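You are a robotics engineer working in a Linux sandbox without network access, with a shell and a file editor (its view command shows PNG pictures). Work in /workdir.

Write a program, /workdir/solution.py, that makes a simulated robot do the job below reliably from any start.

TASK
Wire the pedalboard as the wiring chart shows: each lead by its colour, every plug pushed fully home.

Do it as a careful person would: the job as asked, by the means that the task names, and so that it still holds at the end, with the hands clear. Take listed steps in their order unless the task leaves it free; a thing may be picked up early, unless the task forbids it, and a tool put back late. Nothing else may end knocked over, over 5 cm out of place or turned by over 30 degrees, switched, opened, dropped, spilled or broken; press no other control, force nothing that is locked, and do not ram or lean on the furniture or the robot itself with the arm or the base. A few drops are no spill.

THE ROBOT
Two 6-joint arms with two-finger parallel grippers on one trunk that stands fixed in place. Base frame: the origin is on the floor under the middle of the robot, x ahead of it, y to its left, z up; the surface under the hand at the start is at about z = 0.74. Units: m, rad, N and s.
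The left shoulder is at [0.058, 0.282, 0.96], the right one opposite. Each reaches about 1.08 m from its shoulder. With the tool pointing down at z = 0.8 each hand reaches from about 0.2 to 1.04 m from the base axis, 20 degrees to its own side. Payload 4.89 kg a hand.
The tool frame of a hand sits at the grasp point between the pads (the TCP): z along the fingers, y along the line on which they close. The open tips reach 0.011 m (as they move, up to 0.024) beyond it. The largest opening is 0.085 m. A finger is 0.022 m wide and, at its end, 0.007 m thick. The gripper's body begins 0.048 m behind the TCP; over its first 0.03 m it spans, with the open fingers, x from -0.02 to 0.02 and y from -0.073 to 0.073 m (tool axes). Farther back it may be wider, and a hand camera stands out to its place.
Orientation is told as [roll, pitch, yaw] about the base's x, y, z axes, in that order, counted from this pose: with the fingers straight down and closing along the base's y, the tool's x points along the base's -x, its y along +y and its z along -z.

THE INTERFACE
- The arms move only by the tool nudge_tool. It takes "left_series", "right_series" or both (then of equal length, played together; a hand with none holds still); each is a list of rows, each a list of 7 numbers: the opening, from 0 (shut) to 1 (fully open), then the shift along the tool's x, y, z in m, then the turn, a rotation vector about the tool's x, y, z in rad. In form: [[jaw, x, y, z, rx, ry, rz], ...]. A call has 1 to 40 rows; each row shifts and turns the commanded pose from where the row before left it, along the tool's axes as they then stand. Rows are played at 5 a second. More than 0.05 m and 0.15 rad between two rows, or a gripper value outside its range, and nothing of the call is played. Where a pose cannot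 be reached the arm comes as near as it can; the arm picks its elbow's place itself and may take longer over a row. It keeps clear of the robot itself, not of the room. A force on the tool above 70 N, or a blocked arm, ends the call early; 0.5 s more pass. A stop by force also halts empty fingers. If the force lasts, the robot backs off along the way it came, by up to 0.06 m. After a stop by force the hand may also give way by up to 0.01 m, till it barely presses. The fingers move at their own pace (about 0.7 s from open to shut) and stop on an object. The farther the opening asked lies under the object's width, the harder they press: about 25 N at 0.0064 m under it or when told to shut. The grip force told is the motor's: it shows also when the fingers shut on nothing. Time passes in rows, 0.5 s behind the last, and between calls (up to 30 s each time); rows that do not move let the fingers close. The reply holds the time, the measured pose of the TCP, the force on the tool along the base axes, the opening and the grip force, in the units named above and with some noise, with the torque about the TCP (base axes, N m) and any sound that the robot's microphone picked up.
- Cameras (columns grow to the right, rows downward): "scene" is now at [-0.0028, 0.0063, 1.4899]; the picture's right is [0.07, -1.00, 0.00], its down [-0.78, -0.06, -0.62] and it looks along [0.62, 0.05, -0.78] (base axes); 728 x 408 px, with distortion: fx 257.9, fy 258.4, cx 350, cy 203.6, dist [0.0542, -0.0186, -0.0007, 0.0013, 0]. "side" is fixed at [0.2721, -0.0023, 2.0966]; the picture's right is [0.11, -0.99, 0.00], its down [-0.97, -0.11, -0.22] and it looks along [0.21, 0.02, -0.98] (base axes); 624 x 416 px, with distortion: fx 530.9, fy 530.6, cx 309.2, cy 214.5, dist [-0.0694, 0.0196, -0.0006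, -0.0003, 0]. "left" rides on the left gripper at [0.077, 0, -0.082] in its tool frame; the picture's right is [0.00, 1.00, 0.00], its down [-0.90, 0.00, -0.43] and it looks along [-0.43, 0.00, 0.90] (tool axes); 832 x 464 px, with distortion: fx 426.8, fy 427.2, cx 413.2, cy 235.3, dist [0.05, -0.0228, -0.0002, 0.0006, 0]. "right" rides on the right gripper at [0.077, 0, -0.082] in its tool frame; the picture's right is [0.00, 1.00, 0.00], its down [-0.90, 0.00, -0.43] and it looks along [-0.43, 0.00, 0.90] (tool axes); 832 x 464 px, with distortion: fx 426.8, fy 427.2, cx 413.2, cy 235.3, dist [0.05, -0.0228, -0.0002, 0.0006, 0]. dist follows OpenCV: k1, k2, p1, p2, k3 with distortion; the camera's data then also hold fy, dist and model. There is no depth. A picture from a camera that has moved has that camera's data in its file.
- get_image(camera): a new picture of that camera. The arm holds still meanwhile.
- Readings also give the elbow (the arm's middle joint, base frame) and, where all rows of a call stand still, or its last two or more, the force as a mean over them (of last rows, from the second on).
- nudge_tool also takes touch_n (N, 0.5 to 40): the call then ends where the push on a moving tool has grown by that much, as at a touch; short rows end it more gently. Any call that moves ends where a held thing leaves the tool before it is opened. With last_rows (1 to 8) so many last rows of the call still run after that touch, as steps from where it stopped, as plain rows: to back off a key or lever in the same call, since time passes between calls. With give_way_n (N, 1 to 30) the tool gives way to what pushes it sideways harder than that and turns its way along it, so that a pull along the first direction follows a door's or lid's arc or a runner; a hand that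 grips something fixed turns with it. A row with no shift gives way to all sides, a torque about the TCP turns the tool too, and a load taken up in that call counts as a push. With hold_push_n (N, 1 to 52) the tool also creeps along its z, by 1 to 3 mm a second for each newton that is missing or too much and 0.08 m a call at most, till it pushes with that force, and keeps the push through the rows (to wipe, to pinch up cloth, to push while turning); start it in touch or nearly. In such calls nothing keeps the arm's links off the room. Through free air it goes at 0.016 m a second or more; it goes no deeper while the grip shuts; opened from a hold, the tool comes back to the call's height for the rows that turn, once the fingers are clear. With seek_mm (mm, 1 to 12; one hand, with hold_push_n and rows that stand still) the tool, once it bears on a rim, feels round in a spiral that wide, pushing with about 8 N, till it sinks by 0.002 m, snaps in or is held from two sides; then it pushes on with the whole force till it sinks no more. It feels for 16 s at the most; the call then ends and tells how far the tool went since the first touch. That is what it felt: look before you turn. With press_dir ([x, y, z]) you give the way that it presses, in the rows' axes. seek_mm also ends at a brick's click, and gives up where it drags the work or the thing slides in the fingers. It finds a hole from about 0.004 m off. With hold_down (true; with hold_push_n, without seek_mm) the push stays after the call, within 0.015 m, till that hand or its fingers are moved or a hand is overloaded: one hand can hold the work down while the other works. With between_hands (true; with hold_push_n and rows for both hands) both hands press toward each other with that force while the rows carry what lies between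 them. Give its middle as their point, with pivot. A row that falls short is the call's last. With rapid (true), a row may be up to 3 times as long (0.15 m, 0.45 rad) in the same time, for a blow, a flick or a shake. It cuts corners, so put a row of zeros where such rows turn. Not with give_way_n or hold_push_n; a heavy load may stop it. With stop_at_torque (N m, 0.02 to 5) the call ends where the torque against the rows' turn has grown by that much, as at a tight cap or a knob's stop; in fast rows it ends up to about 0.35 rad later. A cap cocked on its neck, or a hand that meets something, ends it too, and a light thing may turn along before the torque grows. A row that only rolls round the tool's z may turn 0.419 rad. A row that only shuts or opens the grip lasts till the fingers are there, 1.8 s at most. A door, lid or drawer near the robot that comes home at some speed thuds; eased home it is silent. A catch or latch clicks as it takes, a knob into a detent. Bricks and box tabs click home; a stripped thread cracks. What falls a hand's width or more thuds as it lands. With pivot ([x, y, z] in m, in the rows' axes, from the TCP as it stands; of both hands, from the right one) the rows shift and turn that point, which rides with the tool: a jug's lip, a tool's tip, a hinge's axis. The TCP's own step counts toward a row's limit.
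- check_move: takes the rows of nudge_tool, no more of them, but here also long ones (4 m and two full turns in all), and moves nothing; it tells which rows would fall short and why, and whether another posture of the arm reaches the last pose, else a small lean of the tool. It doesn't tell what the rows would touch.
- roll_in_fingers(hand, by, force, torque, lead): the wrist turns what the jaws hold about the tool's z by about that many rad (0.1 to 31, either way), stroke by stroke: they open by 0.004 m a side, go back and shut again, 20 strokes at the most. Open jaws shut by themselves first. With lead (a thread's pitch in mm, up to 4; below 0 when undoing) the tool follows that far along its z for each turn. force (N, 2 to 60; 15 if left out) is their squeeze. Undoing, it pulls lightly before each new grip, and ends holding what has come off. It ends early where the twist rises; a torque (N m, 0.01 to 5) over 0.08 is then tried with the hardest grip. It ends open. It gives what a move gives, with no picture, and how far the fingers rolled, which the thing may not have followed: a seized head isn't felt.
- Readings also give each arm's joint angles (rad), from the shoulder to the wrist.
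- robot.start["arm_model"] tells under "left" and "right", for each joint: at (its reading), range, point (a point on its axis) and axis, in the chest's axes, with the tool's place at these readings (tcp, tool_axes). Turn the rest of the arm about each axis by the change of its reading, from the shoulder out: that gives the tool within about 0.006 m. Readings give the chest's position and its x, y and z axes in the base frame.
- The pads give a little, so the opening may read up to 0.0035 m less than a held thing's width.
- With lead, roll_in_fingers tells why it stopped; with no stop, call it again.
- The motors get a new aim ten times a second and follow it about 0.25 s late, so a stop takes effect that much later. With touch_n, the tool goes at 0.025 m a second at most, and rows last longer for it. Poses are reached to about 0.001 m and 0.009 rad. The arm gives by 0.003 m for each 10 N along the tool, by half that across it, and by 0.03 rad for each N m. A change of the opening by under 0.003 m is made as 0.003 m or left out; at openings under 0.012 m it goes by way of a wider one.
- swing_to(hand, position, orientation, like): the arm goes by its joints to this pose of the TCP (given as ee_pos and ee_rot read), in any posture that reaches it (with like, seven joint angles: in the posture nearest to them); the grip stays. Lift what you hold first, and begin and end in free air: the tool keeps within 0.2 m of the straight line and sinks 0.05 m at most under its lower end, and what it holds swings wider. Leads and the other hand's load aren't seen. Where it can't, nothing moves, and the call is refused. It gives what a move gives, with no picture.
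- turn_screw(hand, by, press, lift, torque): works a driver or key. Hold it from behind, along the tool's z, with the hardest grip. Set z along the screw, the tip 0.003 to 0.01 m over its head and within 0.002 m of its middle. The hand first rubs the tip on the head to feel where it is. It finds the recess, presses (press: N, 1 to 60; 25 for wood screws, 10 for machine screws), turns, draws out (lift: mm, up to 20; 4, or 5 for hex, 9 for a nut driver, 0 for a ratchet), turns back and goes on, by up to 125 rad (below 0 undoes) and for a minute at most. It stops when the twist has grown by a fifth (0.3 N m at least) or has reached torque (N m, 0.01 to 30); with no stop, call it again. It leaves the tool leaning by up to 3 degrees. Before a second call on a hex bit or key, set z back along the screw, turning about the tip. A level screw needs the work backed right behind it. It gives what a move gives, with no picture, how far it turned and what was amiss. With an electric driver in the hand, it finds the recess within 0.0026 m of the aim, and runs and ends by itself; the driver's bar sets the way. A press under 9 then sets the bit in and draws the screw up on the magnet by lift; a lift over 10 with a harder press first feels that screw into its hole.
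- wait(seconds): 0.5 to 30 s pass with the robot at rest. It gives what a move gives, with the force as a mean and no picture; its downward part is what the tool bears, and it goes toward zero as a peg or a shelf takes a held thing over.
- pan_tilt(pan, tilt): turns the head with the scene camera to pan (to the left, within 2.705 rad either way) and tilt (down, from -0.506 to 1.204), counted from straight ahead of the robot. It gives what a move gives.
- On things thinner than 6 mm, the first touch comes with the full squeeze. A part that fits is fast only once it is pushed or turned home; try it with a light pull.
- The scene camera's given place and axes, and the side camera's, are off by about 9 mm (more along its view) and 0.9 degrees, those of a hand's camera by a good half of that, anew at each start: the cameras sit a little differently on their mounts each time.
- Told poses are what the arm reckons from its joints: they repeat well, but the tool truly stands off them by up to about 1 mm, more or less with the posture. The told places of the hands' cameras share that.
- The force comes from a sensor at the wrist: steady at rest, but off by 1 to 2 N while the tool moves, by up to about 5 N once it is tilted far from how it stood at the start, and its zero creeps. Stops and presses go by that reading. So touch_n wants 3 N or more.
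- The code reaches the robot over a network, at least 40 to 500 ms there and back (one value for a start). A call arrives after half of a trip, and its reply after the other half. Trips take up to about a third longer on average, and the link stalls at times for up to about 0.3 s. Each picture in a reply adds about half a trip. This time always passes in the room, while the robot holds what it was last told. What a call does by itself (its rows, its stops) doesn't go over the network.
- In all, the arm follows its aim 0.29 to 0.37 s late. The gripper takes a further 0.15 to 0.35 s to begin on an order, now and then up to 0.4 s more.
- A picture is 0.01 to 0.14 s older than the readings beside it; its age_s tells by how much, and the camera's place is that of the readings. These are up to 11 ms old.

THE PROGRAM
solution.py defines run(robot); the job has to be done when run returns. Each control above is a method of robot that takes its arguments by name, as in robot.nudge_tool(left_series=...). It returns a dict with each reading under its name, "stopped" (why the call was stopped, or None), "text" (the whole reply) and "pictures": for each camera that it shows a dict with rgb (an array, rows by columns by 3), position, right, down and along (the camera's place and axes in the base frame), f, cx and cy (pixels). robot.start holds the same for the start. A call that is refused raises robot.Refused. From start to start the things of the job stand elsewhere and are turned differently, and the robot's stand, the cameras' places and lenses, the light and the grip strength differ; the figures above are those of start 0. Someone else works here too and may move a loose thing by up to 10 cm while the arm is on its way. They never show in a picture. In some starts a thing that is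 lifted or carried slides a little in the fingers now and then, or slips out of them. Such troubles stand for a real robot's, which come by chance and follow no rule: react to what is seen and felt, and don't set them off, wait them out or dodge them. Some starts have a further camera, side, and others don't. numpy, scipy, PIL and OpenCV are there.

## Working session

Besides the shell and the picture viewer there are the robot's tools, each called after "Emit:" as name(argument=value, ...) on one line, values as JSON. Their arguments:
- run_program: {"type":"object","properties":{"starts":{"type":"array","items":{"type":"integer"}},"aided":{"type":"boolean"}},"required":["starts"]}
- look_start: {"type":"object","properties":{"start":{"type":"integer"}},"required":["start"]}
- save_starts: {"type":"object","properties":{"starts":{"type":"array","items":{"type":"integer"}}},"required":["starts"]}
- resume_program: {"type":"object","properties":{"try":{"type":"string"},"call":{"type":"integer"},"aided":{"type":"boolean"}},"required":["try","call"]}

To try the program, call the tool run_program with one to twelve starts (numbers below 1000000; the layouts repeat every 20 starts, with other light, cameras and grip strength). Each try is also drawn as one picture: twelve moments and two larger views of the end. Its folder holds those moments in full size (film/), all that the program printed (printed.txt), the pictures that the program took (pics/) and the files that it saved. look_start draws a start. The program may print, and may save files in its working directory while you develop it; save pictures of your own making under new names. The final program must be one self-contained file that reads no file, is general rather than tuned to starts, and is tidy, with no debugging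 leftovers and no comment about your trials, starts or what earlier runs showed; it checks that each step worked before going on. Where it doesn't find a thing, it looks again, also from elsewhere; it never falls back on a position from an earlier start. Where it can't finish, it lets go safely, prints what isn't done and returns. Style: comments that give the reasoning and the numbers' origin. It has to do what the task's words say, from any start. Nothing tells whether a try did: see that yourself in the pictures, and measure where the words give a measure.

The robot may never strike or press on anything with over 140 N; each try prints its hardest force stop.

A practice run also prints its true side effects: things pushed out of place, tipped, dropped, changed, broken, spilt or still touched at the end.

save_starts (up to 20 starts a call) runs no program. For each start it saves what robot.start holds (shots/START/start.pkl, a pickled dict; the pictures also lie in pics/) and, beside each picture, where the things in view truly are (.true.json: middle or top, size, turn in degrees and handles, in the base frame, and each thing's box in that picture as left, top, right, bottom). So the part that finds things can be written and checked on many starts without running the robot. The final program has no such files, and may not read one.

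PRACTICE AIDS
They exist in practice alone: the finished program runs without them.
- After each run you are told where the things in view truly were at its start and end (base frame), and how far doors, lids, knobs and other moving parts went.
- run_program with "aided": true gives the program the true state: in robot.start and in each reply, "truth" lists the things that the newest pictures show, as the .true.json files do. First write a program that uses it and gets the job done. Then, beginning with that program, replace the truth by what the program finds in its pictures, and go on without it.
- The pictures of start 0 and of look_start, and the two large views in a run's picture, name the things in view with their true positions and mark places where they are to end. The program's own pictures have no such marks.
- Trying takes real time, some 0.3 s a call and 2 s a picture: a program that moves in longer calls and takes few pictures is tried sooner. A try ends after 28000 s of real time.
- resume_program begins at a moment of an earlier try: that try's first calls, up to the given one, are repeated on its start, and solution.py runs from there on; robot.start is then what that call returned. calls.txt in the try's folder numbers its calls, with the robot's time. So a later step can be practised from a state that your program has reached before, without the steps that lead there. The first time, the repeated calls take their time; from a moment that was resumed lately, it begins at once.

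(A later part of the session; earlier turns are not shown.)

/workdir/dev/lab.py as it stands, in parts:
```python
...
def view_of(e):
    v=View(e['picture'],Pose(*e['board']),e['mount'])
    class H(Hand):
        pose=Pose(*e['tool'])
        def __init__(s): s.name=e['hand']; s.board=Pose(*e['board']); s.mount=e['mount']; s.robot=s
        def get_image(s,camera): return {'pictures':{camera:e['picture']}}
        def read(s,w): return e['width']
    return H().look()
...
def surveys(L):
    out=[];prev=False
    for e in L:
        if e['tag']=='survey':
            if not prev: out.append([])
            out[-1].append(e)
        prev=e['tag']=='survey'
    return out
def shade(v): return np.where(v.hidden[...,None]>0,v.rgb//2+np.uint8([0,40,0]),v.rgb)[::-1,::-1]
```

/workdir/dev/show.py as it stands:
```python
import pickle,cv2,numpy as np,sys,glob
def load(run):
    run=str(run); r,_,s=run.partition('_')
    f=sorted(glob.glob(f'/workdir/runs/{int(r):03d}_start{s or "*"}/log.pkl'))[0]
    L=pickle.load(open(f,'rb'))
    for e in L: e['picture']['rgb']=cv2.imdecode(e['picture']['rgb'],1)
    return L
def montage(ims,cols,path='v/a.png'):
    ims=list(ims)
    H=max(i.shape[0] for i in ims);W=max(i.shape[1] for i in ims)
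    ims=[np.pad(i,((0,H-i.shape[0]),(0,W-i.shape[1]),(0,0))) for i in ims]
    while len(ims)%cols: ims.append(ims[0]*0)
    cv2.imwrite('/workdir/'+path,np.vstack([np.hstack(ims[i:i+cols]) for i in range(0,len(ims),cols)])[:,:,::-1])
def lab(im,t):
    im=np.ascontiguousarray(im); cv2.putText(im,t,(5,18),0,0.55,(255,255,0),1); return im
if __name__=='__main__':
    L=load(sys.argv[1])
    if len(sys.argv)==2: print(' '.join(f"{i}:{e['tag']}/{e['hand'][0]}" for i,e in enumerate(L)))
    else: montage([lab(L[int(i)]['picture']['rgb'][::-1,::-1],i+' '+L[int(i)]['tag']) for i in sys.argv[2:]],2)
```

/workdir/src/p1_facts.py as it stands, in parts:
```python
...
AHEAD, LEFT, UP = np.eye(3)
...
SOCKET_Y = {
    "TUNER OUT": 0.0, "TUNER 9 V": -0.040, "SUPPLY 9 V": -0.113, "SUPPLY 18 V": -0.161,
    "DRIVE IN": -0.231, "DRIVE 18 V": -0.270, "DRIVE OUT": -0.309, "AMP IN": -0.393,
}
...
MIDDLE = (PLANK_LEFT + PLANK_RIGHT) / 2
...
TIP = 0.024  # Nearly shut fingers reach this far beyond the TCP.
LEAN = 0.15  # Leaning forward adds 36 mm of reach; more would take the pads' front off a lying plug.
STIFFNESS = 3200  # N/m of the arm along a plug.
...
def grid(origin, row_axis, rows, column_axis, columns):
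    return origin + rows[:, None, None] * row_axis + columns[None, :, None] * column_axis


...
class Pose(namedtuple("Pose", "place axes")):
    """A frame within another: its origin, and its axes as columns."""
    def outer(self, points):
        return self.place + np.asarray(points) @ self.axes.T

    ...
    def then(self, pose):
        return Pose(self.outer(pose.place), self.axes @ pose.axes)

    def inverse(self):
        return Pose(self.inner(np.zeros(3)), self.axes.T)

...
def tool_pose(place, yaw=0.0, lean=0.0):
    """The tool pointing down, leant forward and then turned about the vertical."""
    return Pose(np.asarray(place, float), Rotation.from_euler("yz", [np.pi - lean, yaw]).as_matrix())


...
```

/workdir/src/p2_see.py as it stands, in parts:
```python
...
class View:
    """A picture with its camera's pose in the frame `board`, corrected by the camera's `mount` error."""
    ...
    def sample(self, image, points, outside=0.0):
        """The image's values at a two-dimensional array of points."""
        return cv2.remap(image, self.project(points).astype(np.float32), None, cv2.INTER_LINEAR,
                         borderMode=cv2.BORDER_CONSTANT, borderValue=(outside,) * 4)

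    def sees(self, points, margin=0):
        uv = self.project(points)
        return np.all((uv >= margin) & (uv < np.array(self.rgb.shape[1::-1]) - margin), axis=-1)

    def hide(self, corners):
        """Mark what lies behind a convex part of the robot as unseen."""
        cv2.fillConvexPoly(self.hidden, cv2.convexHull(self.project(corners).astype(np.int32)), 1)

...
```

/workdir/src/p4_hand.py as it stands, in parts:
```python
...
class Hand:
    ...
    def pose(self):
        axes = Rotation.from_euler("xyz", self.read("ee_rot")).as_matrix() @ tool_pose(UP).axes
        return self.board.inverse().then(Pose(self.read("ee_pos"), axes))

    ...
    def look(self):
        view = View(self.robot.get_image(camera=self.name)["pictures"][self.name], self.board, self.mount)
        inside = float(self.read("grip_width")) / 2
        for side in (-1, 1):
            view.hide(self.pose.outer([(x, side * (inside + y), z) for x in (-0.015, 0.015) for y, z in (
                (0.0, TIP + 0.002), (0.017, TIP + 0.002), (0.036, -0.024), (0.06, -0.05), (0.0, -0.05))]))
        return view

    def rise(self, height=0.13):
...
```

```bash
cd /workdir; head -c 7000 runs/010_start4/trace.txt; echo; echo ======; head -c 7000 runs/010_start8/trace.txt
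```

```text
calibrated l@19 0.8767 True [832.9 120.2 739. ] -0.9544 [ 5.5 -0.5  2.4 -7.4 -4.9 -1. ]
calibrated r@36 0.8767 True [831.6 120.5 740.5] 2.358 [ 0.3 -0.9  9.4  4.2  0.6 -7. ]
round 8 [] [(17.3, 12, 'TUNER 9 V'), (17.3, 20, 'SUPPLY 9 V'), (17.7, 32, 'DRIVE 18 V')]
TUNER 9 V l@50 y[-101.3  -25.     7.8] y20.5 t0.6 12
 inspect l@60 y[-101.   -25.2    6.5] y20.3 t-0.4 0.9006
 pick l@68 [0.6 0.5 0.9] 0.012 32.5
 sight l@71 0.6136 [0.2 0.4 0.1] [-0.2  0.3] [ 0.   0.2 -0. ]
  ready [-3.1 -0.   0.2]
  entered [4.3 0.4 0.3] [ 2.2  0.  -0.4] 0.0003818
  shoved [-17.6 -39.9  62.4] [-19.7   3.    4.5] True
round 8 ['TUNER 9 V'] [(15.8, 17, 'SUPPLY 9 V'), (15.9, 4, 'TUNER OUT'), (16.2, 32, 'DRIVE 18 V')]
SUPPLY 9 V l@106 y[ -38.6 -133.2    7.3] y16.6 t0.3 17
 inspect l@119 y[ -38.  -133.4    6.7] y16.6 t-0.4 0.9082
 pick l@126 [ 0.6 -0.1 -0.3] 0.012 32.6
 sight l@129 0.6369 [ 0.  -0.2  0.1] [-0.6  0.1] [ 0.   0.2 -0. ]
  ready [-2.2  0.3 -0.2]
  entered [ 4.2 -0.3  0.3] [ 2.  -0.5  0.6] 0.1004
  shoved [ -17.9 -113.1   61.3] [-20.7   4.1   5.9] True
round 8 ['SUPPLY 9 V', 'TUNER 9 V'] [(13.6, 6, 'TUNER OUT'), (13.6, 31, 'DRIVE 18 V'), (14.3, 7, 'SUPPLY 18 V')]
TUNER OUT l@161 r[-67.4 -70.1   8.6] y2.4 t0.3 6
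 inspect l@172 r[-67.3 -70.1   7.9] y2.5 t-1.0 0.8733
 pick l@180 [ 0.  -0.  -0.8] 0.0139 33.0
 sight l@182 0.6979 [-0.3 -0.  -0.3] [-0.3  0.3] [-0.1  0.2 -0.2]
  ready [-2.9  0.3 -0.6]
  entered [ 1.2 -0.1 -0.4] [0.  0.4 0.6] 0.5005
 sight l@191 0.6915 [0.2 0.2 0.2] [0.1 0. ] [ 0.   0.2 -0. ]
  ready [-3.5  0.5  1. ]
  entered [13.5  0.1  0.6] [ 2.7 -0.7 -0.9] 0.1002
  shoved [-18.6   0.2  60.5] [-21.8   2.4   3.5] True
round 8 ['SUPPLY 9 V', 'TUNER 9 V', 'TUNER OUT'] [(28.4, 32, 'DRIVE 18 V'), (28.4, 13, 'SUPPLY 18 V'), (30.1, 87, 'AMP IN')]
DRIVE 18 V r@231 w[-119.1 -347.9    7.2] y-13.6 t-0.4 32
 inspect r@240 w[-119.  -347.8    6.7] y-13.1 t-1.5 0.8092
 pick r@247 [ 0.2  0.1 -1. ] 0.012 32.8
 sight r@251 0.5212 [-0.2  0.  -0.3] [-0.1  0.7] [0. 0. 0.]
  ready [-2.3  0.5 -0.6]
  entered [2.8 0.  0.3] [-0.9 -0.5 -1. ] -0.09929
 sight r@259 0.5027 [0.1 0.1 0.1] [ 0.1 -0.1] [0. 0. 0.]
  ready [-3.6  1.2  0.9]
  entered [ 4.  -0.1  0.3] [ 2.6  0.1 -0.9] -0.1998
  shoved [ -18.2 -269.7   61. ] [-19.4  -2.9   2.9] True
round 8 ['DRIVE 18 V', 'SUPPLY 9 V', 'TUNER 9 V', 'TUNER OUT'] [(26.4, 0, 'SUPPLY 18 V'), (27.2, 76, 'DRIVE OUT'), (28.0, 87, 'AMP IN')]
SUPPLY 18 V r@298 w[ -79.4 -219.     7.3] y-11.3 t-0.1 0
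 inspect r@307 w[ -78.6 -219.     5.9] y-10.7 t-0.8 0.8677
 pick r@314 [-0.4  0.1 -0.5] 0.012 33.0
 sight r@317 0.5718 [-0.  -0.1 -0. ] [-0.3  0.9] [-0.  0.  0.]
  ready [-3.5 -0.1  0.2]
  entered [ 4.7 -0.4 -0.2] [ 1.3 -0.2 -1.6] -0.1
  shoved [ -18.  -160.8   60.8] [-16.6  -4.2   3.4] True
round 7 ['SUPPLY 18 V', 'SUPPLY 9 V', 'TUNER 9 V', 'TUNER OUT'] [(14.9, -2, 'DRIVE IN'), (15.3, 92, 'DRIVE OUT'), (16.1, 87, 'AMP IN')]
DRIVE IN r@356 r[ -68.8 -194.5    8.4] y-23.2 t-0.1 -2
 inspect r@366 r[ -67.4 -194.6    6.6] y-23.0 t-0.0 0.8957
 pick r@374 [-0.1  0.1 -0. ] 0.0137 32.2
 sight r@376 0.7164 [0.3 0.1 0.3] [0.2 0.6] [ 0.  0. -0.]
  ready [-2.  -0.3 -0.9]
  entered [14.7  0.3  0.3] [ 2.8 -0.2 -1.4] -0.4012
  shoved [ -17.6 -230.8   60.1] [-17.2  -3.1   5.2] True
round 8 ['DRIVE IN', 'SUPPLY 18 V', 'SUPPLY 9 V', 'TUNER 9 V'] [(5.1, 5, 'TUNER OUT'), (5.9, 94, 'DRIVE OUT'), (6.0, 8, 'DRIVE 18 V')]
TUNER OUT l@413 r[ 7.8 19.2 24.6] y9.1 t-7.2 5
 inspect l@425 r[-2.  36.2 37.7] y4.2 t1.7 0.009588
TUNER OUT: the plug is no longer where it was seen
round 8 ['DRIVE IN', 'SUPPLY 18 V', 'SUPPLY 9 V', 'TUNER 9 V'] [(8.4, 2, 'TUNER OUT'), (9.2, 8, 'DRIVE 18 V'), (9.2, 88, 'DRIVE OUT')]
DRIVE 18 V r@450 w[  -0.1 -270.1   42.2] y-0.2 t0.5 8
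 inspect r@459 w[   0.5 -270.    41.4] y0.1 t-1.0 0.8917
 press r@468 0.0072
  shoved [ -40.9 -269.    56.2] [-27.5  -2.8   5.9] True
round 8 ['DRIVE 18 V', 'DRIVE IN', 'SUPPLY 18 V', 'SUPPLY 9 V', 'TUNER 9 V'] [(3.1, 6, 'TUNER OUT'), (3.5, 94, 'DRIVE OUT'), (4.2, 88, 'AMP IN')]
DRIVE OUT r@502 b[ -46.7 -399.3    8.6] y4.9 t1.0 94
 inspect r@512 b[ -45.7 -399.4    6.4] y4.7 t0.8 0.888
 pick r@520 [-0.3  0.7  1.3] 0.0139 32.5
 sight r@523 0.6691 [ 0.2 -0.4  0.2] [ 0.2 -0. ] [ 0.  0. -0.]
  ready [-3.   0.1  0.5]
  entered [12.9 -0.5 -0.4] [-0.2 -1.  -0.4] -0.09906
  shoved [ -17.8 -308.5   60.6] [-14.3  -4.1   0.4] True
round 8 ['DRIVE 18 V', 'DRIVE IN', 'DRIVE OUT', 'SUPPLY 18 V', 'SUPPLY 9 V', 'TUNER 9 V'] [(4.7, 4, 'TUNER OUT'), (4.7, 139, 'AMP IN')]
AMP IN r@562 b[ -36.3 -523.     5.1] y-27.5 t1.8 139
 inspect r@571 b[ -37.3 -522.5    6.8] y-27.3 t-0.1 0.8906
 pick r@578 [ 0.3  0.2 -0.5] 0.0137 33.1
 sight r@582 0.6457 [ 0.1 -0.1  0.1] [-0.3  0.2] [ 0.  0. -0.]
  ready [-3.3 -0.2 -0.8]
  entered [ 2.5  0.1 -0.8] [ 0.1 -0.7 -0.2] 0.1014
 sight r@590 0.6383 [0.1 0.1 0.1] [0.  0.5] [ 0.  0. -0.]
  ready [-3.3 -0.4  1.8]
  entered [14.2 -0.3  0.4] [ 2.2 -0.9 -2.2] 0.1012
  shoved [ -17.9 -392.9   59.9] [-17.6  -3.3   3.1] True
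round 8 ['AMP IN', 'DRIVE 18 V', 'DRIVE IN', 'DRIVE OUT', 'SUPPLY 18 V', 'SUPPLY 9 V', 'TUNER 9 V'] [(5.5, 3, 'TUNER OUT')]
TUNER OUT l@627 r[ 5.  15.3 27.8] y9.6 t-8.0 3
 inspect l@638 r[ 0.3  0.1 41.1] y-0.1 t-1.0 0.8707
 press l@647 0.0072
  shoved [-49.3  -0.2  56.7] [-30.    3.3   6.7] True
round 8 ['AMP IN', 'DRIVE 18 V', 'DRIVE IN', 'SUPPLY 18 V', 'SUPPLY 9 V', 'TUNER 9 V', 'TUNER OUT'] [(27.2, -10, 'DRIVE OUT')]
DRIVE OUT r@674 b[   6.8 -407.7   27. ] y-8.0 t-7.2 -10
 inspect r@683 b[   0.8 -393.2   40.2] y0.0 t0.6 0.9672
 pick r@690 [ 0.1  0.7 -1.8] 0.0137 32.4
DRIVE OUT: the right hand did not arrive
round 8 ['DRIVE 18 V', 'DRIVE IN', 'SUPPLY 18 V', 'SUPPLY 9 V'] [(10.2, 2, 'TUNER OUT'), (11.0, 70, 'AMP IN'), (11.2, 9, 'DRIVE OUT')]
AMP IN r@723 b[ -60.7 -410.     8.1] y-1.5 t0.3 70
 inspect r@732 b[ -60.3 -410.     7.1] y-1.5 t0.0 0.8783
 pick r@740 [ 0.2 -0.2 -0.5] 0.0137 32.9
 sight r@742 0.6506 [ 0.1 -0.1  0.1] [0.2 0.3] [0. 0. 0.]
  ready [-3.3  0.2 -0. ]
  entered [13.5 -0.1 -0.1] [ 2.3 -0.7 -1.2] 1.101
  shoved [ -18.1 -392.6   59.6] [-19.4  -3.6   4.9] True
round 8 ['AMP IN', 'DRIVE 18 V', 'DRIVE IN', 'SUPPLY 18 V', 'SUPPLY 9 V'] [(9.9, 2, 'TUNER OUT'), (9.9, 10, 'DRIVE OUT'), (27.4, -4, 'TUNER 9 V')]
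TUNER OUT l@776 r[ 0.5  1.  41.2] y2.1 t0.8 2
 inspect l@786 r[ 0.2  0.1 41.2] y0.1 t0.2 0.8521
 press l@794 0.0072
  shoved [-49.3  -0.6  55.6] [-32.9   4.1   7.1] True
round 8 ['DRIVE 18 V', 'DRIVE IN', 'SUPPLY 18 V', 'SUPPLY 9 V', 'TUNER OUT'] [(28.5, -5, 'TUNER 9 V'), (28.9, 56, 'AMP IN'), (28.9, 10, 'DRIVE OUT')]
TUNER 9 V l@820 y[  1.6 -37.   40.3] y1.5 t-0.3 -5
 inspect l@831 y[  0.4 -39.9  41.4] y-0.4 t-0.8 0.8645
 press l@839 0.0072
  shoved [-41.5 -40.5  56.1] [-31.8   3.2   5.3] True
round 8 ['DRIVE 18 V', 'DRIVE IN', 'SUPPLY 18 V', 'SUPPLY 9 V', 'TUNER 9 V'] [(4.0, 7, 'TUNER OUT'), (4.4, 52, 'AMP IN'), (4.4, 10, 'DRIVE OUT')]
AMP IN r@868 b[   0.8 -400.2   34. ] y-9.5 t-9.0 52
 inspect r@877 b[   0.1 -392.8   41.1] y-0.3 t-0.2 0.9609
 press r@885 0.0067
  shoved [ -49.1 -392.5   55.3] [-34.1  -1.9   5.
======
calibrated l@22 0.8592 True [832.7 120.5 739.7] 2.78 [ 1.1 -5.6  5.9 -3.9  5.1  6.7]
calibrated r@39 0.8592 True [833.3 119.3 741.3] -0.6264 [ 0.6 -2.2 -7.6  4.  -4.3 -9.8]
round 8 [] [(15.4, 95, 'TUNER 9 V'), (15.6, 73, 'SUPPLY 9 V'), (15.8, 22, 'SUPPLY 18 V')]
TUNER 9 V l@55 y[-127.   130.3    7.4] y34.0 t0.9 95
 inspect l@66 y[-125.9  130.3    5.8] y33.9 t0.8 0.9042
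 pick l@75 [-0.3 -0.1  1.9] 0.012 25.6
 sight l@79 0.6998 [-0.1  0.4 -0.2] [ 0.4 -0. ] [ 0.1 -0.   0.1]
  ready [-2.6  0.2 -0.4]
  entered [ 5.8 -0.1 -0.9] [ 1.2  0.  -1. ] 0.5992
  shoved [-17.1 -40.4  62.4] [-11.5   2.7   0.6] True
round 8 ['TUNER 9 V'] [(15.7, 20, 'SUPPLY 9 V'), (16.0, 22, 'SUPPLY 18 V'), (17.5, 19, 'DRIVE 18 V')]
SUPPLY 9 V l@115 y[-64.   28.4   6.6] y63.7 t0.6 20
 inspect l@128 y[-63.5  27.7   6.6] y63.6 t0.4 0.9249
 pick l@137 [-0.8  0.4  0.1] 0.012 26.1
 sight l@141 0.7499 [-0.4  0.5 -0.5] [0.6 0.1] [-0.  0.  0.]
  ready [-3.3 -0.1 -0.2]
  entered [ 5.1  0.1 -0. ] [ 1.7  0.2 -0.9] 0.4997
  shoved [ -17.4 -113.7   61.9] [-16.3   4.3   2.4] True
round 8 ['SUPPLY 9 V', 'TUNER 9 V'] [(27.8, 22, 'SUPPLY 18 V'), (29.3, 19, 'DRIVE 18 V'), (41.5, -1, 'DRIVE OUT')]
SUPPLY 18 V r@176 w[ -43.2 -246.9    5.9] y8.7 t0.2 22
 inspect r@187 w[ -43.1 -247.3    6.2] y9.1 t0.1 0.9278
 pick r@195 [ 0.2  0.6 -1.6] 0.012 26.1
 sight r@198 0.6951 [ 0.1 -0.7  0.1] [-0.2  0.4] [ 0.  0. -0.]
  ready [-2.9  0.2  0.2]
  entered [ 5.5 -0.2  0.3] [ 0.9 -0.1 -0.5] 0.6998
  shoved [ -17.2 -160.6   59.8] [-16.9  -3.3   5.1] True
round 7 ['SUPPLY 18 V', 'SUPPLY 9 V', 'TUNER 9 V'] [(21.1, 22, 'DRIVE 18 V'), (21.1, 12, 'TUNER OUT'), (25.9, 54, 'AMP IN')]
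DRIVE 18 V r@234 w[ -23.2 -368.2    5.6] y-17.8 t0.3 22
 inspect r@244 w[ -23.9 -368.2    6.7] y-16.9 t-0.9 0.8773
 pick r@252 [ 0.6 -0.2 -1.3] 0.012 26.1
 sight r@256 0.6741 [-0.2 -0.6 -0.2] [-0.3  0.6] [-0.  0.  0.]
  ready [-3.2 -0.9 -0.5]
  entered [ 4.3 -0.2  0.3] [ 1.5  0.3 -0.3] 0.3001
  shoved [ -17.2 -269.8   60.6] [-18.9  -1.6   5.9] True
round 8 ['DRIVE 18 V', 'SUPPLY 18 V', 'SUPPLY 9 V', 'TUNER 9 V'] [(34.4, -7, 'TUNER OUT'), (34.4, 4, 'DRIVE OUT'), (34.4, 64, 'AMP IN')]
TUNER OUT l@293 r[ -81.8 -185.4    7.2] y12.1 t0.8 -7
 inspect l@305 r[ -82.2 -185.6    7.5] y12.6 t0.3 0.8713
TUNER OUT: something is under the fingers
round 8 ['DRIVE 18 V', 'SUPPLY 18 V', 'SUPPLY 9 V', 'TUNER 9 V'] [(33.6, -9, 'TUNER OUT'), (33.6, 64, 'AMP IN'), (33.8, 4, 'DRIVE OUT')]
AMP IN r@339 b[-142.7 -419.6    7.3] y-1.0 t1.5 64
 inspect r@349 b[-143.  -419.6    7.5] y-0.7 t0.2 0.8979
 pick r@358 [ 0.4  0.1 -0.9] 0.0141 26.0
 sight r@361 0.6792 [-0.  -0.6 -0. ] [-0.2  0.3] [-0.1 -0.  -0.1]
  ready [-3.1  0.1 -0.3]
  entered [ 4.2 -0.1  0.1] [-0.7 -0.3 -0.1] 1.2
  shoved [ -17.4 -392.6   59.4] [-19.7  -1.7   6.1] True
round 8 ['AMP IN', 'DRIVE 18 V', 'SUPPLY 18 V', 'SUPPLY 9 V', 'TUNER 9 V'] [(34.3, 4, 'DRIVE OUT'), (34.7, -9, 'TUNER OUT'), (35.1, 6, 'DRIVE IN')]
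DRIVE OUT r@400 b[-134.9 -221.2    7.1] y24.6 t0.8 4
 inspect r@411 b[-135.  -221.6    7.1] y24.3 t0.7 0.9463
 pick r@419 [ 1.   0.3 -1.2] 0.0141 26.0
 sight r@422 0.7985 [-1.  -0.2 -1.1] [ 0.2 -7.6] [0.1 0.2 0.1]
DRIVE OUT: the plug has moved in the fingers
round 8 ['AMP IN', 'DRIVE 18 V', 'SUPPLY 18 V', 'SUPPLY 9 V', 'TUNER 9 V'] [(31.9, 7, 'DRIVE OUT'), (33.2, 6, 'DRIVE IN'), (36.2, -8, 'TUNER OUT')]
DRIVE IN r@456 r[ -55.4 -303.1    7.5] y12.1 t1.6 6
 inspect r@467 r[ -56.2 -303.5    7.5] y12.4 t0.2 0.9204
 pick r@475 [-0.4  0.  -0.7] 0.0141 26.1
 sight r@478 0.7796 [ 0.1 -0.6  0.1] [-0.   0.1] [ 0.  0. -0.]
  ready [-2.7  0.   0.2]
  entered [14.6 -0.1  0.4] [ 2.3  0.5 -0.9] -0.0003758
  shoved [ -18.6 -230.3   60. ] [-16.4  -3.    2.8] True
round 8 ['AMP IN', 'DRIVE 18 V', 'DRIVE IN', 'SUPPLY 18 V', 'SUPPLY 9 V', 'TUNER 9 V'] [(27.9, -5, 'TUNER OUT'), (50.4, -4, 'DRIVE OUT')]
TUNER OUT l@518 r[ -82.  -185.3    7.5] y10.1 t1.1 -5
 inspect l@530 r[ -82.5 -185.4    7.5] y10.8 t0.7 0.8621
TUNER OUT: something is under the fingers
round 8 ['AMP IN', 'DRIVE 18 V', 'DRIVE IN', 'SUPPLY 18 V', 'SUPPLY 9 V', 'TUNER 9 V'] [(29.3, -6, 'TUNER OUT'), (51.4, -4, 'DRIVE OUT')]
TUNER OUT l@562 r[ -81.8 -188.5    7.9] y4.6 t1.6 -6
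 inspect l@573 r[ -82.  -188.4    7.7] y5.4 t0.4 0.8714
TUNER OUT: something is under the fingers
round 8 ['AMP IN', 'DRIVE 18 V', 'DRIVE IN', 'SUPPLY 18 V', 'SUPPLY 9 V', 'TUNER 9 V'] [(29.3, -6, 'TUNER OUT'), (52.7, -5, 'DRIVE OUT')]
TUNER OUT l@605 r[ -81.2 -189.2    7.7] y2.8 t1.4 -6
 inspect l@618 r[ -81.5 -189.4    7.2] y3.7 t0.5 0.8617
TUNER OUT: something is under the fingers
round 8 ['AMP IN', 'DRIVE 18 V', 'DRIVE IN', 'SUPPLY 18 V', 'SUPPLY 9 V', 'TUNER 9 V'] [(50.2, -10, 'DRIVE OUT'), (50.2, -4, 'TUNER OUT')]
DRIVE OUT r@653 b[  12.8 -404.    28.8] y5.3 t6.1 -10
 inspect r@663 b[   0.6 -393.2   41.7] y-0.1 t0.7 0.9409
 pick r@671 [ 0.4  0.5 -0.5] 0.0141 25.6
 sight r@674 0.7223 [ 0.2 -0.2  0.2] [ 0.2 -2.5] [-0.1  0.2 -0.1]
  ready [-3.   0.  -0.2]
  entered [6.9 0.5 0.2] [ 0.5 -0.4  0.8] -0.1001
  shoved [ -18.3 -308.5   59.8] [-20.5  -2.8   5.1] True
round 8 ['DRIVE 18 V', 'DRIVE IN', 'DRIVE OUT', 'SUPPLY 18 V', 'SUPPLY 9 V', 'TUNER 9 V'] [(35.2, -6, 'TUNER OUT'), (36.7, 0, 'AMP IN')]
AMP IN r@716 b[-100.3 -221.8    7.1] y14.6 t-0.3 0
 inspect r@726 b[-101.4 -222.7    8.4] y14.7 t-1.2 0.942
 pick r@734 [ 0.9  0.6 -0.7] 0.0141 26.1
 sight r@738 0.6808 [-0.3 -0.7 -0.3] [-0.4 -0.3] [-0.  0.  0.]
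  ready [-3.1  0.1 -0.4]
  entered [17.8 -0.4  0.1] [ 1.6 -0.5  0.2] 0.2996
  shoved [ -17.1 -392.6   60. ] [-17.2  -1.6   3.5] True
round 8 ['AMP IN', 'DRIVE 18 V', 'DRIVE IN', 'DRIVE OUT', 'SUPPLY 18 V', 'SUPPLY 9 V', 'TUNER 9 V'] [(27.2, -5, 'TUNER OUT')]
TUNER OUT l@775 r[ -80.3 -189.5    7.7] y2.7 t1.3 -5
 inspect l@786 r[ -80.4 -189.6    7.1] y3.5 t0.6 0.8666
TUNER OUT: something is under the fingers
round 8 ['AMP IN', 'DRIVE 18 V', 'DRIVE IN', 'SUPPLY 18 V', 'SUPPLY 9 V', 'TUNER 9 V'] [(54.6, -10, 'DRIVE OUT'), (54.6, -6, 'TUNER OUT')]
DRIVE OUT r@820 b[ -20.2 -408.6   22.6] y-170.8 t-12.1 -10
 inspect r@834 b[ -25.7 -393.2   41.4] y176.3 t4.1 0.3205
DRIVE OUT: the plug is no longer where it was seen
round 8 ['AMP IN', 'DRIVE 18 V', 'DRIVE IN', 'SUPPLY 18 V', 'SUPPLY 9 V', 'TUNER 9 V'] [(29.5, -5, 'TUNER OUT'), (29.5, 8, 'DRIVE OUT')]
DRIVE OUT r@864 b[   1.1 -308.7   41.2] y-0.1 t0.7 8
 inspect r@874 b[  -0.2 -309.2   42.6] y0.3 t-0.6 0.9267
 press r@883 0.0071
  shoved [ -47.8 -308.7   56.3] [-26.6   0.    2.3] True
round 8 ['AMP IN', 'DRIVE 18 V', 'DRIVE IN', 'SUPPLY 18 V', 'SUPPLY 9 V', 'TUNER 9 V'] [(54.6, -10, 'DRIVE OUT'), (54.6, -5, 'TUNER OUT')]
DRIVE OUT r@915 b[  12.6 -403.6   29.5] y5.0 t6.7 -10
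 inspect r@925 b[   0.5 -393.1   41.4] y0.1 t1.0 0.9401
 pick r@933 [ 0.5  0.2 -0.6] 0.0141 26.3
DRIVE OUT: the right hand did not arrive
round 8 ['DRIVE 18 V', 'DRIVE IN', 'SUPPLY 18 V', 'SUPPLY 9 V', 'TUNER 9 V'] [(28.5, -6, 'TUNER OUT'), (29.0, 27, 'AMP IN'), (29.5, 8, 'DRIVE OUT')]
AMP IN r@970 b[ -68.3 -411.6    5.5] y-42.4 t-7.4 27
 inspect r@981 b[ -68.3 -411.4    7.8] y-41.2 t-6.9 0.876
```

View /workdir/start0/pics/000_scene.png

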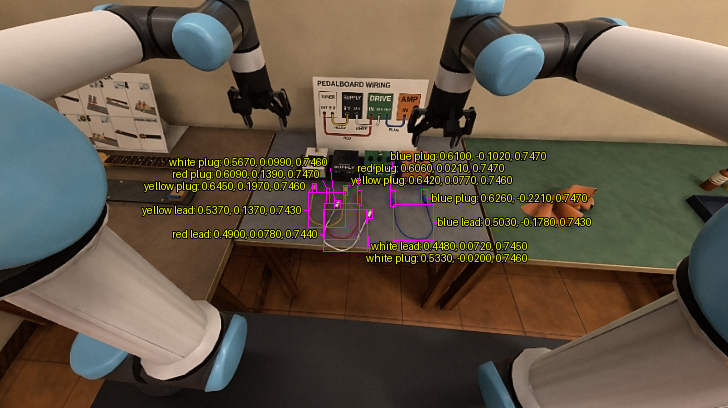

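```bash
cd /workdir; cat > /tmp/a.py <<'E'
exec(open('/workdir/dev/lab.py').read())
L=load('10_0'); S=surveys(L); print(len(S),[len(s) for s in S])
montage([lab(shade(view_of(e)),e['hand']) for e in S[6][:4]],2)
E
python3 /tmp/a.py
```

```text
30 [4, 4, 8, 8, 8, 8, 8, 8, 8, 8, 8, 8, 8, 8, 8, 8, 8, 8, 8, 8, 8, 8, 8, 8, 8, 8, 8, 8, 8, 8]
```

View /workdir/v/a.png

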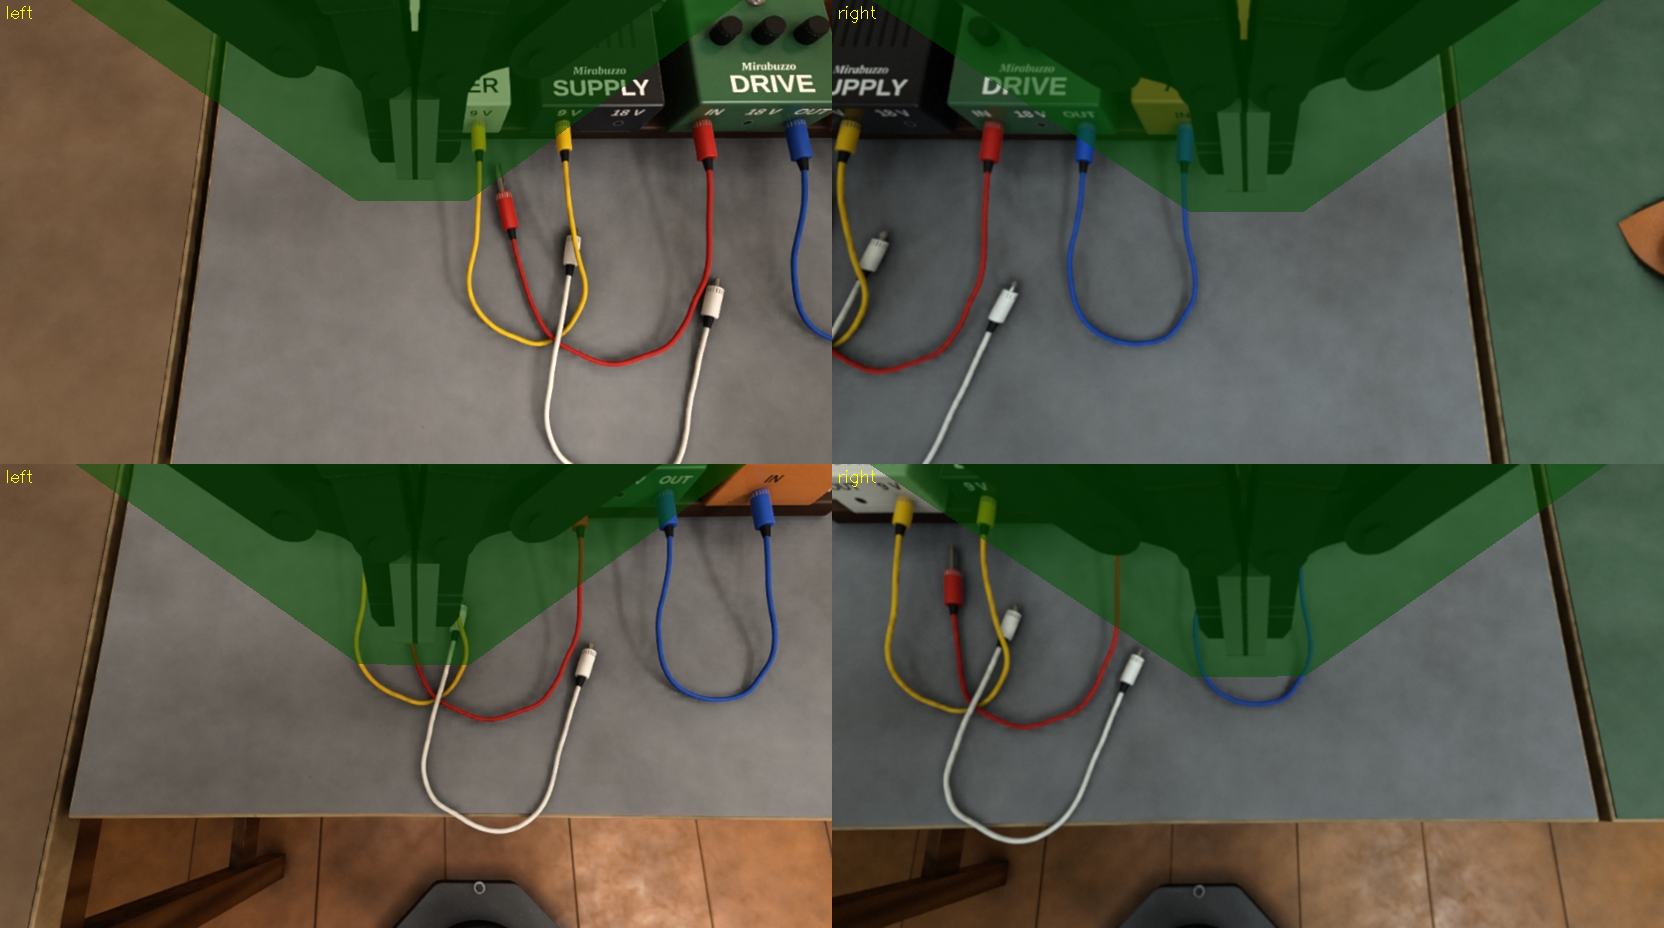

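```bash
cd /workdir; cat > /tmp/a.py <<'E'
exec(open('/workdir/dev/lab.py').read())
L=load('10_0')
def masked(e):
    v=View(e['picture'],Pose(*e['board']),e['mount']); tool=Pose(*e['tool']); inside=e['width']/2
    for side in (-1,1):
        for half,outline in ((0.012,((0,TIP+0.001),(0.0145,TIP+0.001),(0.0145,-0.02),(0,-0.02))),(0.02,((0.0,-0.012),(0.026,-0.012),(0.032,-0.03),(0.0,-0.05)))):
            v.hide(tool.outer([(x,side*(inside+y),z) for x in (-half,half) for y,z in outline]))
    im=np.clip(v.rgb.astype(float)**0.6*9.2,0,255).astype(np.uint8)
    c,_=cv2.findContours(v.hidden,0,1); cv2.drawContours(im,c,-1,(255,0,255),1)
    return im[::-1,::-1]
pick=lambda t,i:[e for e in L if e['tag']==t][i]
montage([masked(e) for e in (pick('calibrate',3),pick('survey',0),pick('inspect',0),pick('inspect',7))],2)
E
python3 /tmp/a.py
```

```text
(no output)
```

View /workdir/v/a.png

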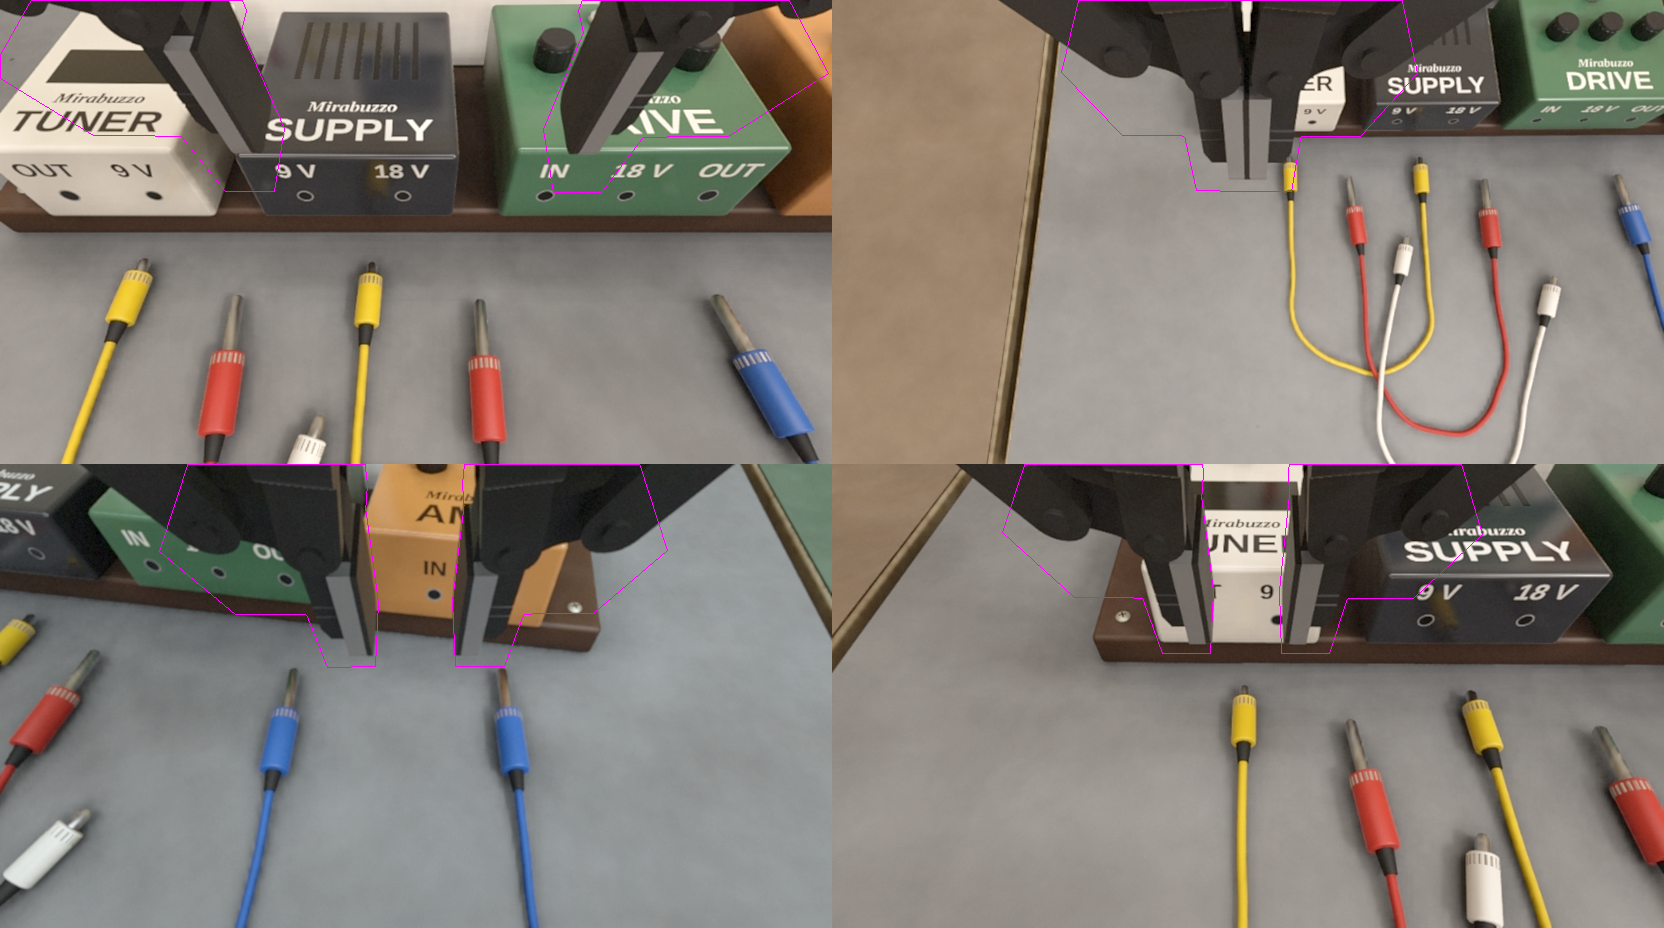

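```bash
cd /workdir; python3 - <<'E'
import re
f='src/p4_hand.py'; s=open(f).read()
old=s[s.index("        inside = float(self.read(\"grip_width\")) / 2"):s.index("        return view\n")]
new='''        inside = float(self.read("grip_width")) / 2
        for outline in FINGER_OUTLINES:
            for side in (-1, 1):
                view.hide(self.pose.outer([(x, side * (inside + y), z) for x in (-0.013, 0.013) for y, z in outline]))
'''
open(f,'w').write(s.replace(old,new))
f='src/p1_facts.py'; s=open(f).read()
s=s.replace("LEAN = 0.15 ",'''FINGER_OUTLINES = (  # A finger and its knuckle, as (out from the pad's face, along the tool's z).
    ((0.0, TIP), (0.0145, TIP), (0.0145, -0.02), (0.0, -0.02)),
    ((0.0, -0.017), (0.033, -0.017), (0.06, -0.05), (0.0, -0.05)),
)
LEAN = 0.15 ''')
open(f,'w').write(s)
E
cat > /tmp/a.py <<'E'
exec(open('/workdir/dev/lab.py').read())
L=load('10_0'); e0=[e for e in L if e['tag']=='survey'][0]
v0=view_of(e0); cam_in_tool=Pose(*e0['tool']).inverse().then(v0.camera)
def sim(tool):
    v=view_of(e0); v.camera=tool.then(cam_in_tool); return v
xs,ys=np.arange(0.04,-0.32,-0.002),MIDDLE+np.arange(0.5,-0.5,-0.002)
ims=[]
for places in ([(0.08,0.20,0.33,-0.05,0),(0.24,0.13,0.30,0.3,0)],
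               [(0.07,0.12,0.33,-0.05,0),(0.12,0.30,0.33,0.05,0.3),(0.25,0.13,0.27,0.35,0)],
               [(0.06,0.13,0.32,-0.1,0),(0.14,0.28,0.36,0.0,0.0),(0.25,0.13,0.27,0.35,0)]):
    vs=[sim(tool_pose([-b,MIDDLE+a*s,h],-yaw*s,lean)) for b,a,h,lean,yaw in places for s in (1,-1)]
    print([ (v.camera.place*100).round() for v in vs[::2]])
    for z in (0.007,0.04):
        P=grid(z*UP,AHEAD,xs,LEFT,ys)
        n=sum((v.sees(P,8)&(v.sample(v.hidden,P)==0)).astype(int) for v in vs)
        im=np.uint8([(0,0,0),(255,0,0),(255,160,0),(220,220,0),(0,200,0),(0,200,200),(0,100,255)])[n]
        im[20]=255; im[160]=255
        for y in SOCKET_Y.values(): im[15:42,int((MIDDLE+0.5-y)/0.002)]=255
        ims.append(im)
montage(ims,2)
E
python3 /tmp/a.py
```

```text
[array([-15.,  -2.,  42.]), array([-34.,  -9.,  36.])]
[array([-14., -10.,  42.]), array([-20.,  11.,  41.]), array([-35.,  -9.,  33.])]
[array([-13.,  -9.,  42.]), array([-22.,   6.,  45.]), array([-35.,  -9.,  33.])]
```

View /workdir/v/a.png

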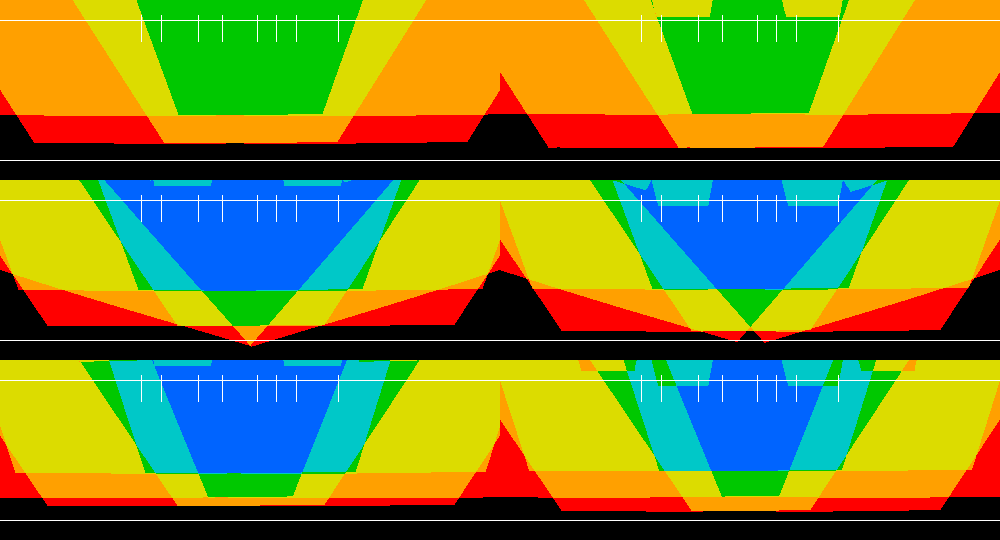

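```bash
cd /workdir; python3 - <<'E'
s=open('/tmp/a.py').read()
a=s.index("for places in ("); b=s.index("    vs=[")
s=s[:a]+'''for places in ([(0.08,0.13,0.33,-0.1,0),(0.18,0.27,0.36,-0.1,0.0),(0.26,0.13,0.32,0.1,0)],
               [(0.08,0.13,0.33,-0.1,0),(0.20,0.27,0.36,-0.05,0.0),(0.28,0.13,0.32,0.15,0)],
               [(0.09,0.14,0.32,-0.1,0),(0.18,0.27,0.35,-0.15,0.0),(0.27,0.14,0.32,0.2,0)]):
'''+s[b:]
open('/tmp/a.py','w').write(s)
E
python3 /tmp/a.py
```

```text
[array([-15.,  -9.,  43.]), array([-25.,   5.,  46.]), array([-35.,  -9.,  40.])]
[array([-15.,  -9.,  43.]), array([-27.,   5.,  45.]), array([-37.,  -9.,  40.])]
[array([-16.,  -8.,  42.]), array([-24.,   5.,  45.]), array([-36.,  -8.,  39.])]
```

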